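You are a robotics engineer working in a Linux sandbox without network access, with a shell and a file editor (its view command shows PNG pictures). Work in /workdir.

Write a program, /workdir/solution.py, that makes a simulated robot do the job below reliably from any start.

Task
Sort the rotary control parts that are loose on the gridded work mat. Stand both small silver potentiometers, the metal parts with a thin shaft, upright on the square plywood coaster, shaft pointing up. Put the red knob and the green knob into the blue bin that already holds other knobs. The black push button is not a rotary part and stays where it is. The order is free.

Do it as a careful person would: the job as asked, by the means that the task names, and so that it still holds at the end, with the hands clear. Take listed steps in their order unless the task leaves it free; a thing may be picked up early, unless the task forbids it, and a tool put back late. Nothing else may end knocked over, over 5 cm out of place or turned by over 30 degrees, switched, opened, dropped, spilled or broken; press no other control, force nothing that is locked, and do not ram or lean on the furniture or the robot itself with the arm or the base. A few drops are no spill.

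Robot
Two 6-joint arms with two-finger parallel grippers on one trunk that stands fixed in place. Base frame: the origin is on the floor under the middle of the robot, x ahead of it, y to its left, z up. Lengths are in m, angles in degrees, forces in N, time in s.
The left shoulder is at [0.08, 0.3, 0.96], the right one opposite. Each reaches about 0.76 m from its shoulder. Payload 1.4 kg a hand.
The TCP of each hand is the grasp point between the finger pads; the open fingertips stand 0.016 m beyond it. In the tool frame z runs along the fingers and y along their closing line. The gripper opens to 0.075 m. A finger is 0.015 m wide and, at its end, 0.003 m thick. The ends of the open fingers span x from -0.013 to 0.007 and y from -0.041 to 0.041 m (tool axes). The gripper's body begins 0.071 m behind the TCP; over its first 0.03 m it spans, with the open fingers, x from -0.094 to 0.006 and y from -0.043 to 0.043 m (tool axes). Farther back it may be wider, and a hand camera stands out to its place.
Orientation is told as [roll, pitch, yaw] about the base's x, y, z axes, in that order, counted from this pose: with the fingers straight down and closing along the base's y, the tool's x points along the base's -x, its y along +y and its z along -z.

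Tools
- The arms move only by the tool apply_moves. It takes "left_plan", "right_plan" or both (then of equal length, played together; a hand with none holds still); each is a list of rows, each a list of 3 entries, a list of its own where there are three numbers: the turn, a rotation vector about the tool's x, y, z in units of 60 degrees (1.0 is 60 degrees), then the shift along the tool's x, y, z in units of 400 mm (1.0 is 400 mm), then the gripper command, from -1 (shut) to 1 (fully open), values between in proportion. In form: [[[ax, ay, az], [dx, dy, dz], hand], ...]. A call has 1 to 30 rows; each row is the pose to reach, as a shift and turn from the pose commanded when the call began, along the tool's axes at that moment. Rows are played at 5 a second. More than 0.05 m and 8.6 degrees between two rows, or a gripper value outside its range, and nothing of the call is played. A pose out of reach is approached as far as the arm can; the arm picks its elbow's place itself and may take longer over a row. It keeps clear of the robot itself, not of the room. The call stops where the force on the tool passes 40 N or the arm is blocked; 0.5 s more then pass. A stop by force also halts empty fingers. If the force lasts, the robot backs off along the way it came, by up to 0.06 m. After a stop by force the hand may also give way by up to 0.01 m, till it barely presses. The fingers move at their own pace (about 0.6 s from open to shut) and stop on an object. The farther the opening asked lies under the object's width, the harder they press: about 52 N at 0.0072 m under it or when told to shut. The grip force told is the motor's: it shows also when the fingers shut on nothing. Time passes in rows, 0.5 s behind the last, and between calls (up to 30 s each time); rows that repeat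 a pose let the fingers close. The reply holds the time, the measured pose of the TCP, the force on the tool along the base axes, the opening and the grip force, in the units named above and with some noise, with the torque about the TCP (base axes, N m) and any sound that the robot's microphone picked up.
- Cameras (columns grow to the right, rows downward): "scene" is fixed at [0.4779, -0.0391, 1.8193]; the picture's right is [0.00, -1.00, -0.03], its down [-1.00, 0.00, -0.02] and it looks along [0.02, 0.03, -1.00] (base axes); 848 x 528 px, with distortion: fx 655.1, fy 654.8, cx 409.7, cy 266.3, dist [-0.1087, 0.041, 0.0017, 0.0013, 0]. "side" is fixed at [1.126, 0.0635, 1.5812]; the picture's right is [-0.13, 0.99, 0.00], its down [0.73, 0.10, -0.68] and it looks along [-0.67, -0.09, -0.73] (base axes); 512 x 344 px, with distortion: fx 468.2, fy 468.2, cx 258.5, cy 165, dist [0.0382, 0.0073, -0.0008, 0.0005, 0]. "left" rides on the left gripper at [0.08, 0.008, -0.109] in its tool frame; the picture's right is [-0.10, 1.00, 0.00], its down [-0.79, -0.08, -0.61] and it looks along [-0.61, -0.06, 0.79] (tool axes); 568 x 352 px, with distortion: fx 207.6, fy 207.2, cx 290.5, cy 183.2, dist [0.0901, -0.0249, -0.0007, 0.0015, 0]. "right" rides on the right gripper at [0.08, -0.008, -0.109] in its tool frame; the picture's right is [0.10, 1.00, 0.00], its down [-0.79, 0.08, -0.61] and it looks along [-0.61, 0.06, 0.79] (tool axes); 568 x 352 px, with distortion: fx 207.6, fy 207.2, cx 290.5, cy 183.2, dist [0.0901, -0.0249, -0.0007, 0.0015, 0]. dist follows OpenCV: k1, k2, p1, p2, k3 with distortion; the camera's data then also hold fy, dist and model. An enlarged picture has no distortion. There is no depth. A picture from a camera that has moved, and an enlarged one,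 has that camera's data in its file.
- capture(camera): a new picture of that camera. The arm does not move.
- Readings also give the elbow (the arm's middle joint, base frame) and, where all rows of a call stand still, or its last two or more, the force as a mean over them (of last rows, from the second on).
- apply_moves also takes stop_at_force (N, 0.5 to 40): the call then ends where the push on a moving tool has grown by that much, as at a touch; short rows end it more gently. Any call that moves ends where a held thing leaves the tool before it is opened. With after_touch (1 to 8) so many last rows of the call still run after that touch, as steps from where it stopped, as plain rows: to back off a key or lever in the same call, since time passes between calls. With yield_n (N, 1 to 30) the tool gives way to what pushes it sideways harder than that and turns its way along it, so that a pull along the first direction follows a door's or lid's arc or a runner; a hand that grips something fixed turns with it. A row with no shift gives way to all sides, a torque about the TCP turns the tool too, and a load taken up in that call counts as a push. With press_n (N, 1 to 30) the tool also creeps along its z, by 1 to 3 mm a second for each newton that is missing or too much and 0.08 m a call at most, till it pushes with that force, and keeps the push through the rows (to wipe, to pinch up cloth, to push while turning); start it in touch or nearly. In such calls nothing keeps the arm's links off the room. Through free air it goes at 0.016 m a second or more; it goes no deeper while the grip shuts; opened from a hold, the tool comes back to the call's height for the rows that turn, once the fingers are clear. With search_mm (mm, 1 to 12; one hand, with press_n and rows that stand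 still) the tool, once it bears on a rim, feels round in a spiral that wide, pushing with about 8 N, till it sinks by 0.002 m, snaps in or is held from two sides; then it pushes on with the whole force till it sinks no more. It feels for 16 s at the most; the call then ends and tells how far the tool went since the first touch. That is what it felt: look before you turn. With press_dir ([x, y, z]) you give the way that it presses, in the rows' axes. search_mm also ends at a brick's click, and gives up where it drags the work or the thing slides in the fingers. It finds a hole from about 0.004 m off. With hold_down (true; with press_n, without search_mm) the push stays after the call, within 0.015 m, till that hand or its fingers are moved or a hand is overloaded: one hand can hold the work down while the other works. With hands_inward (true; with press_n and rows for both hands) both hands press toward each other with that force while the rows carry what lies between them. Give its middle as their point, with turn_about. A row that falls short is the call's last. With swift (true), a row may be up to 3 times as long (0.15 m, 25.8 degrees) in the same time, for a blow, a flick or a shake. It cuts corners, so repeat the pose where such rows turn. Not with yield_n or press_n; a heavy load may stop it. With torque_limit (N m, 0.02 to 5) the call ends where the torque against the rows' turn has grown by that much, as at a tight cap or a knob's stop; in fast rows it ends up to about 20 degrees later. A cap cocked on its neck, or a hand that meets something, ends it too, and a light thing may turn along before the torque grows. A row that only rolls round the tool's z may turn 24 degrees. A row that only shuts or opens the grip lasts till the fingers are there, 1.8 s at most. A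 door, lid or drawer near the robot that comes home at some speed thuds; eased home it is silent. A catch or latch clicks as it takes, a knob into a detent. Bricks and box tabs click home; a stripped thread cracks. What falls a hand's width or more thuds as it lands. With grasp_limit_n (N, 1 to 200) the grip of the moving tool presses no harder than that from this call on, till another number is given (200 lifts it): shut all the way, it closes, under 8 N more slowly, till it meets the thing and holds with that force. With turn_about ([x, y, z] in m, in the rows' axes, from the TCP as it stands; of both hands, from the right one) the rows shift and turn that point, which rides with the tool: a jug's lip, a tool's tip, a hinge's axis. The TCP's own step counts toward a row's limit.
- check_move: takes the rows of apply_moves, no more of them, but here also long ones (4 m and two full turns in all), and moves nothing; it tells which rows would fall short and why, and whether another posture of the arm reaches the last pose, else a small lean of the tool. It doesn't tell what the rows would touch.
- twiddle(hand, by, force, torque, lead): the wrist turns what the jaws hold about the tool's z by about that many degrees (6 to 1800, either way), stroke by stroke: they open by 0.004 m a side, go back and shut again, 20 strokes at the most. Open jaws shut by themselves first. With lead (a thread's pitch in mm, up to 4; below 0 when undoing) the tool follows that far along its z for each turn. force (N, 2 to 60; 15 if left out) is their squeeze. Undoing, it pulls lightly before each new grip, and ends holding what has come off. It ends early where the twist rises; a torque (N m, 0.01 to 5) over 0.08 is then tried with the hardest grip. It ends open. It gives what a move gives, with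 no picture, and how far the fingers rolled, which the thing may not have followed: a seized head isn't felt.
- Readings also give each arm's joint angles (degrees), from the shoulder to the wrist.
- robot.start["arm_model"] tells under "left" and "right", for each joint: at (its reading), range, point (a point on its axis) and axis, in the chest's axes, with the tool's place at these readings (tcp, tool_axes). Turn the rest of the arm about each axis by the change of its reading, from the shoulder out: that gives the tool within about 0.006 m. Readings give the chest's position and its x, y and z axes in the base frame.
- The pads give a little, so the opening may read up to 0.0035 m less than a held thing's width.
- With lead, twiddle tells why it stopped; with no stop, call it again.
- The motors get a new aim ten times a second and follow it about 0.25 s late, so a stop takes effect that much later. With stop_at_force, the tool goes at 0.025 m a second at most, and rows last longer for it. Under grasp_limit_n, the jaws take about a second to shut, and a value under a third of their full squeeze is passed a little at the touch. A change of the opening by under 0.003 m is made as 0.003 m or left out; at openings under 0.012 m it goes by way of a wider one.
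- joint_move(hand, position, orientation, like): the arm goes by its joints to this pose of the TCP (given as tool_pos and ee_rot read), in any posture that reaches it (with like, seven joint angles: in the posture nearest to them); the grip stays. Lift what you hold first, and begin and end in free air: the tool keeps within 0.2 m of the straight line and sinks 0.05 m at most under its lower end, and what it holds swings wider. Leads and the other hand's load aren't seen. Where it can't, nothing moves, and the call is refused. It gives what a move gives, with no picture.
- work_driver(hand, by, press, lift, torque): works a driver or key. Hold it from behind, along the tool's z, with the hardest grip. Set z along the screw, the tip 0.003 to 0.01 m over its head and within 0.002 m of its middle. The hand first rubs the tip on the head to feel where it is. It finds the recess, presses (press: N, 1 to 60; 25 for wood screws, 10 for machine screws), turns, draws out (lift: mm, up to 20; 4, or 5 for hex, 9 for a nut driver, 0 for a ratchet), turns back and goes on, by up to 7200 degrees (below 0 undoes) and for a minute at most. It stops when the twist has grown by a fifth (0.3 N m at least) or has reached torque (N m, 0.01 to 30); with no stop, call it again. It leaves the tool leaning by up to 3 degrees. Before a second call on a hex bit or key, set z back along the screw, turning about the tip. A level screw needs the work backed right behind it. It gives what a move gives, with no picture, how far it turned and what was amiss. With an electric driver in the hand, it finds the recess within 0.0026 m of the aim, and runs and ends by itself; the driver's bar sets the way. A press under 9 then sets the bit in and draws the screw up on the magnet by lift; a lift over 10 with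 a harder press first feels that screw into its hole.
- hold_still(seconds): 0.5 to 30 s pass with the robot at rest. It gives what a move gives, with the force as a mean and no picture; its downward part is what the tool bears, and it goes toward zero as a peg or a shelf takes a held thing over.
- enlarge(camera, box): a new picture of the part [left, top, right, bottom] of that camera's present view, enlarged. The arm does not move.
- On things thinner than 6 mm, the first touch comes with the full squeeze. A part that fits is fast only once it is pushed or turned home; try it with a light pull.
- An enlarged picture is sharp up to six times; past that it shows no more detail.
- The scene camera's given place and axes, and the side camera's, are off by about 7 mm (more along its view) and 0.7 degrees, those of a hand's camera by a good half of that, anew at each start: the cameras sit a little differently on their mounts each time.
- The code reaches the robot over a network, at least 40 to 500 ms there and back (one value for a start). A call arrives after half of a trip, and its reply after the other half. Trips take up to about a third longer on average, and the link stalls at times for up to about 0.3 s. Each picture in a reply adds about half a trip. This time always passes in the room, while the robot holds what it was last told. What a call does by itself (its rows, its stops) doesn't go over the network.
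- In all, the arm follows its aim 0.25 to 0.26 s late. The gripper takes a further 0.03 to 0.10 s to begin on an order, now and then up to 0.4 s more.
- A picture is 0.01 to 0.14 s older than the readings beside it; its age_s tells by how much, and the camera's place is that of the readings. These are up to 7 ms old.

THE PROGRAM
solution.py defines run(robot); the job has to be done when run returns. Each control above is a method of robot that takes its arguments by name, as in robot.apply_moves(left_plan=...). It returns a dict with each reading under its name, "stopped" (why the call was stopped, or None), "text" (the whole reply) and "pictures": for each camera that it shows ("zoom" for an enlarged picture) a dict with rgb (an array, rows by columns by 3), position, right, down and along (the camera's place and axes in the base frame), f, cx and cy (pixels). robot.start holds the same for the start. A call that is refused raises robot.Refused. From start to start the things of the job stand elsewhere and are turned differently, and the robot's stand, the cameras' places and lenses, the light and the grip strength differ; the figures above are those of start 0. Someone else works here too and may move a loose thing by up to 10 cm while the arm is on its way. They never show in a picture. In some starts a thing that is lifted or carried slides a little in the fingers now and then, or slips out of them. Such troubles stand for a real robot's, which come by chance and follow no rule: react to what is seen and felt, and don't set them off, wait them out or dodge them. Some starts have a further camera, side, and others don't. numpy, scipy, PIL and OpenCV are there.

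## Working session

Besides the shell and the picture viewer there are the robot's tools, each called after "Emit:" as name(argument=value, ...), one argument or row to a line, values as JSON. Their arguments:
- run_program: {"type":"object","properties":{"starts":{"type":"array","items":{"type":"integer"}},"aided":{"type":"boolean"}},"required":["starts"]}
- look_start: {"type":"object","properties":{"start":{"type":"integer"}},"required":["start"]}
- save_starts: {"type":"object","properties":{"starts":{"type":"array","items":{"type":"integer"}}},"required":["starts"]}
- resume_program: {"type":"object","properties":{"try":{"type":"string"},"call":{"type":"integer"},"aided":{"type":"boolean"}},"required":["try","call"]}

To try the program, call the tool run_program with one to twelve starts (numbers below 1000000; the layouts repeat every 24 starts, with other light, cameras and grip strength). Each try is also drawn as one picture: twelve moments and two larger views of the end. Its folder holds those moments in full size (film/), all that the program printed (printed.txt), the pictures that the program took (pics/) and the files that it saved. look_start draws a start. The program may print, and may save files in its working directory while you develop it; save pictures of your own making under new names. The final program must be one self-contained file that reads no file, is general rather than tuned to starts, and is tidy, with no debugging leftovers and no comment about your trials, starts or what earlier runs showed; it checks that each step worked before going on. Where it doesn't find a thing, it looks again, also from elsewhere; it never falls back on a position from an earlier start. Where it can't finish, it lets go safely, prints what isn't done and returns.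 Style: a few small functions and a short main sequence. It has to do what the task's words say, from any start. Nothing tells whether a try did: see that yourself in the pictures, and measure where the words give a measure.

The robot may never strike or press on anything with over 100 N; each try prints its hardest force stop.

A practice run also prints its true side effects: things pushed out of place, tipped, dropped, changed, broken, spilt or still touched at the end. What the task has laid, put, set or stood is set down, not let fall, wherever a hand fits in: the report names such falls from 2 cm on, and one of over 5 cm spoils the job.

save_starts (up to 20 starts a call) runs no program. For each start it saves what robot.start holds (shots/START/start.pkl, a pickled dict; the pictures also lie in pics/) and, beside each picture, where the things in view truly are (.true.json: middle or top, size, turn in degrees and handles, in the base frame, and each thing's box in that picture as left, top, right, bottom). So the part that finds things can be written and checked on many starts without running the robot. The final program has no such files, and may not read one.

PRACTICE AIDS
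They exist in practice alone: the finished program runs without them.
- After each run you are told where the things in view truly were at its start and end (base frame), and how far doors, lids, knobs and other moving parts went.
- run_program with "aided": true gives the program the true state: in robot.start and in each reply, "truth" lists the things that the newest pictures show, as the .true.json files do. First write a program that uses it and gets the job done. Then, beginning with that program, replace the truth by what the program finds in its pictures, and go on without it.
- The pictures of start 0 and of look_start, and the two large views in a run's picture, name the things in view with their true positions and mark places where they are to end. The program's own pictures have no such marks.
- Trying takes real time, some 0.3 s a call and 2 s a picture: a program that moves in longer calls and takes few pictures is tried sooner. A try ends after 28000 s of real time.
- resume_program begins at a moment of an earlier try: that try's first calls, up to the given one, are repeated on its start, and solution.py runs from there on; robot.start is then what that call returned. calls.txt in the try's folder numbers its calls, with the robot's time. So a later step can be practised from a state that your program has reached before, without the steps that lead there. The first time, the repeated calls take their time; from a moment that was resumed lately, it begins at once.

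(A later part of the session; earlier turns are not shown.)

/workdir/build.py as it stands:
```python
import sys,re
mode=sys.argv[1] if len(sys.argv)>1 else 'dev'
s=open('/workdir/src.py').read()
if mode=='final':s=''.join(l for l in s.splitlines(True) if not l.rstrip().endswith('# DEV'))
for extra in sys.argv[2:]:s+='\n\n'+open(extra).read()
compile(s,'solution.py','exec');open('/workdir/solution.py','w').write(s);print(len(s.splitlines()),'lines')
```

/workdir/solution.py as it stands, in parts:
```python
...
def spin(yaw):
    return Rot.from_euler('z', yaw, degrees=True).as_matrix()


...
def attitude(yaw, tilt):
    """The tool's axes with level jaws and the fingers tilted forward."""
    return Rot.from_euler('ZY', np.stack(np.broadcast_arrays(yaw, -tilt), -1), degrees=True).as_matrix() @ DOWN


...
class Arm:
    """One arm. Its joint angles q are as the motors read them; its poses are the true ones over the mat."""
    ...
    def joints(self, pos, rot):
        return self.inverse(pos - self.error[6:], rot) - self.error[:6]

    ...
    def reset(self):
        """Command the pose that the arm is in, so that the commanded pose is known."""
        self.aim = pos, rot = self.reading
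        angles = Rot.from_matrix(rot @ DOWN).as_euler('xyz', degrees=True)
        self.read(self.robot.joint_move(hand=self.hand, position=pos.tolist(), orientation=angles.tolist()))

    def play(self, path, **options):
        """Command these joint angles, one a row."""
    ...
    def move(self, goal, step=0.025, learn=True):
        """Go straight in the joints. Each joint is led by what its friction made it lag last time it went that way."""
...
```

```bash
cd /workdir
cat > e4.py <<'E'
def run(robot):
    a = Arm(robot, 'left'); a.reset()
    def go(goal, F, rows):
        way = (goal > a.q).astype(int), np.arange(6)
        a.play(a.q + np.r_[np.linspace(0, 1, rows + 1), 1][:, None] * (goal - a.q) + np.radians(F)[way])
    A = np.array([[-.15, -1.1, 0, 0, -.2, -.2], [.15, .8, 0, 0, .2, .2]]); B = A + [[0, 0, -.3, -.3, 0, 0], [0, 0, .3, .3, 0, 0]]
    for x, tilt in ((.52, 15), (.64, 42), (.735, 52)):
        R = attitude(15, tilt); p = np.array([.06 + (x - .06) * np.cos(.26), .3 + (x - .06) * np.sin(.26), .86])
        a.move(a.joints(p + [-.02, 0, .04], R))
        for name, F, rows, h in (('A4', A, 4, .015), ('B4', B, 4, .015), ('A1', A, 1, .015), ('A10', A, 10, .015)):
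            E = []; D = []
            for k in range(8):
                go(a.joints(p + [-.3 * h, -.08 * h, h], R), F, 2); g = a.joints(p, R); go(g, F, rows)
                E.append((a.reading[0] - p) @ spin(15) * 1e3); D.append(np.degrees(a.q - g)[1:4])
            print(tilt, round(np.degrees(g[2])), name, 'mean', np.mean(E, 0).round(1), 'std', np.std(E, 0).round(1), 'dq', np.mean(D, 0).round(2), np.std(D, 0).round(2))
E
python build.py dev e4.py; sed -i "s/^LOG = .*# DEV/LOG = lambda *a: None/" solution.py
```

```text
482 lines
```

Emit:
run_program(
  starts=[50,62],
  aided=true,
)

```text
start 50: the program ran to its end; ended at 345 s after 196 calls; force stops 0; side effects: none; picture: runs/013_start50/film.png
truly, at the start (base frame, m): potentiometer middle [0.675, 0.165, 0.824], turned -97.0 degrees; plywood coaster middle [0.782, 0.207, 0.815], turned -27.0 degrees; potentiometer middle [0.557, 0.251, 0.824], turned 45.0 degrees; molded knob middle [0.569, -0.032, 0.819], turned -20.0 degrees; bin for knobs top [0.726, -0.08, 0.816], turned -90.0 degrees; molded knob middle [0.712, 0.085, 0.819], turned -106.0 degrees; arcade button middle [0.576, 0.1, 0.823], turned -90.0 degrees; molded knob middle [0.655, -0.114, 0.822], turned -94.0 degrees; molded knob middle [0.655, -0.076, 0.822], turned -87.0 degrees; molded knob middle [0.691, -0.112, 0.822], turned -91.0 degrees; molded knob middle [0.655, -0.039, 0.822], turned -94.0 degrees; molded knob middle [0.691, -0.076, 0.822], turned -88.0 degrees; molded knob middle [0.691, -0.039, 0.822], turned -90.0 degrees; bin for knobs middle [0.726, -0.08, 0.858], turned -90.0 degrees; gridded work mat middle [0.806, 0.165, 0.811], turned -90.0 degrees
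truly, at the end (base frame, m): potentiometer middle [0.675, 0.165, 0.824], turned -97.0 degrees; plywood coaster middle [0.782, 0.207, 0.815], turned -27.0 degrees; potentiometer middle [0.557, 0.251, 0.824], turned 45.0 degrees; molded knob middle [0.569, -0.032, 0.819], turned -20.0 degrees; bin for knobs top [0.726, -0.08, 0.816], turned -90.0 degrees; molded knob middle [0.712, 0.085, 0.819], turned -106.0 degrees; middle cabinet first drawer middle [0.797, 0.5, 0.595], slid to 0.0 (shut 0.0, open 0.383); gridded work mat middle [0.806, 0.165, 0.811], turned -90.0 degrees; molded knob middle [0.655, -0.114, 0.822], turned -94.0 degrees; molded knob middle [0.655, -0.076, 0.822], turned -87.0 degrees; molded knob middle [0.691, -0.112, 0.822], turned -91.0 degrees; molded knob middle [0.655, -0.039, 0.822], turned -94.0 degrees; molded knob middle [0.691, -0.076, 0.822], turned -88.0 degrees; middle cabinet second drawer middle [0.797, 0.5, 0.484], slid to 0.0 (shut 0.0, open 0.383); arcade button middle [0.576, 0.1, 0.823], turned -90.0 degrees; molded knob middle [0.691, -0.039, 0.822], turned -90.0 degrees
truly, parts that move: middle cabinet first drawer slides from 0 (shut) to 383 (open) mm: 0 at the start, 0 to 0 on the way, 0 at the end; middle cabinet second drawer slides from 0 (shut) to 383 (open) mm: 0 at the start, 0 to 0 on the way, 0 at the end
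15 61 A4 mean [-0.4 -0.3 -0.3] std [1.  0.5 0.8] dq [ 0.09 -0.09  0.17] [0.13 0.09 0.21]
15 61 B4 mean [-0.9  0.6 -1.6] std [1.5 0.8 1.5] dq [-0.04  0.44 -0.32] [0.07 0.28 0.2 ]
15 61 A1 mean [-1.2  0.3 -1.9] std [2.  0.7 1.9] dq [0.18 0.12 0.07] [0.19 0.62 0.36]
15 61 A10 mean [-2.9 -0.8 -1.9] std [0.8 0.2 0.9] dq [-0.09  0.55  0.05] [0.16 0.29 0.25]
42 61 A4 mean [-4.3 -0.5 -5.2] std [0.9 0.2 0.9] dq [-0.    0.76  0.15] [0.1  0.21 0.32]
42 61 B4 mean [-2.   1.  -2.6] std [0.8 1.  1.6] dq [-0.11  0.67 -0.31] [0.2  0.32 0.32]
42 61 A1 mean [-2.1  1.3 -3.9] std [1.6 0.3 2. ] dq [ 0.1   0.52 -0.17] [0.21 0.54 0.3 ]
42 61 A10 mean [-2.1  1.  -3.4] std [0.7 0.4 1.3] dq [ 0.08  0.41 -0.03] [0.15 0.21 0.23]
52 30 A4 mean [-2.1  1.1 -3.3] std [1.3 0.7 2.1] dq [-0.18  0.82 -0.18] [0.29 0.62 0.51]
52 30 B4 mean [-0.8 -0.2 -2.5] std [0.9 0.8 1.1] dq [0.14 0.14 0.  ] [0.32 0.76 0.51]
52 30 A1 mean [-1.8  0.1 -2. ] std [1.1 0.9 2.5] dq [-0.33  0.93 -0.34] [0.5  0.87 0.58]
52 30 A10 mean [-2.4 -0.6 -3.3] std [0.7 0.3 0.9] dq [-0.38  1.23 -0.46] [0.24 0.4  0.27]

start 62: the program ran to its end; ended at 332 s after 196 calls; force stops 0; side effects: none; picture: runs/013_start62/film.png
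truly, at the start (base frame, m): potentiometer middle [0.623, 0.137, 0.824], turned -57.0 degrees; plywood coaster middle [0.731, 0.131, 0.815], turned -74.0 degrees; potentiometer middle [0.584, 0.105, 0.824], turned 179.0 degrees; molded knob middle [0.581, -0.184, 0.819], turned -117.0 degrees; bin for knobs top [0.755, -0.268, 0.816], turned -90.0 degrees; molded knob middle [0.615, -0.3, 0.819], turned -16.0 degrees; molded knob middle [0.684, -0.302, 0.822], turned -94.0 degrees; molded knob middle [0.684, -0.264, 0.822], turned -87.0 degrees; molded knob middle [0.684, -0.227, 0.822], turned -94.0 degrees; arcade button middle [0.605, -0.088, 0.823], turned -90.0 degrees; molded knob middle [0.72, -0.3, 0.822], turned -91.0 degrees; molded knob middle [0.72, -0.264, 0.822], turned -88.0 degrees; molded knob middle [0.72, -0.227, 0.822], turned -90.0 degrees; bin for knobs middle [0.755, -0.268, 0.858], turned -90.0 degrees
truly, at the end (base frame, m): potentiometer middle [0.623, 0.137, 0.824], turned -57.0 degrees; plywood coaster middle [0.731, 0.131, 0.815], turned -74.0 degrees; potentiometer middle [0.584, 0.105, 0.824], turned 179.0 degrees; molded knob middle [0.581, -0.184, 0.819], turned -117.0 degrees; bin for knobs top [0.755, -0.268, 0.816], turned -90.0 degrees; molded knob middle [0.615, -0.3, 0.819], turned -16.0 degrees; middle cabinet first drawer middle [0.747, 0.4, 0.595], slid to 0.0 (shut 0.0, open 0.383); molded knob middle [0.684, -0.302, 0.822], turned -94.0 degrees; molded knob middle [0.684, -0.264, 0.822], turned -87.0 degrees; molded knob middle [0.684, -0.227, 0.822], turned -94.0 degrees; arcade button middle [0.605, -0.088, 0.823], turned -90.0 degrees; molded knob middle [0.72, -0.3, 0.822], turned -91.0 degrees; molded knob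 middle [0.72, -0.264, 0.822], turned -88.0 degrees; molded knob middle [0.72, -0.227, 0.822], turned -90.0 degrees; bin for knobs middle [0.755, -0.268, 0.858], turned -90.0 degrees; middle cabinet second drawer middle [0.747, 0.4, 0.484], slid to 0.0 (shut 0.0, open 0.383)
truly, parts that move: middle cabinet first drawer slides from 0 (shut) to 383 (open) mm: 0 at the start, 0 to 0 on the way, 0 at the end; middle cabinet second drawer slides from 0 (shut) to 383 (open) mm: 0 at the start, 0 to 0 on the way, 0 at the end
15 61 A4 mean [-2.   1.  -1.1] std [1.5 0.4 1.3] dq [0.08 0.08 0.33] [0.15 0.16 0.31]
15 61 B4 mean [-0.1  0.8  0. ] std [0.9 0.3 1. ] dq [-0.11  0.19 -0.16] [0.17 0.16 0.25]
15 61 A1 mean [-1.8  0.5 -1.2] std [0.9 0.4 1.2] dq [-0.11  0.47 -0.11] [0.17 0.12 0.2 ]
15 61 A10 mean [-3.   0.7 -2. ] std [1.2 0.1 1.2] dq [-0.05  0.52  0.09] [0.09 0.25 0.16]
42 61 A4 mean [-4.2  0.6 -4.1] std [1.4 0.4 1.8] dq [-0.15  0.85  0.08] [0.11 0.21 0.31]
42 61 B4 mean [-1.7  0.3 -1.9] std [1.2 0.2 1.9] dq [-0.12  0.57 -0.25] [0.15 0.22 0.33]
42 61 A1 mean [-2.3 -0.1 -2.8] std [1.  0.8 1.4] dq [-0.07  0.59 -0.14] [0.18 0.2  0.27]
42 61 A10 mean [-3.8  0.2 -3.8] std [1.2 0.5 1.5] dq [-0.05  0.56  0.32] [0.14 0.22 0.36]
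52 29 A4 mean [-3.4 -0.8 -4.8] std [0.7 1.  0.8] dq [-0.13  0.78  0.24] [0.2  0.47 0.32]
52 29 B4 mean [-1.2 -0.9 -1.5] std [0.8 0.7 1.3] dq [-0.3   0.84 -0.41] [0.15 0.29 0.26]
52 29 A1 mean [-2.2  0.6 -2.4] std [0.6 0.5 1.1] dq [-0.44  1.21 -0.46] [0.28 0.47 0.25]
52 29 A10 mean [-3.5 -1.1 -4. ] std [0.5 0.3 1. ] dq [-0.47  1.4  -0.26] [0.21 0.44 0.3 ]
```

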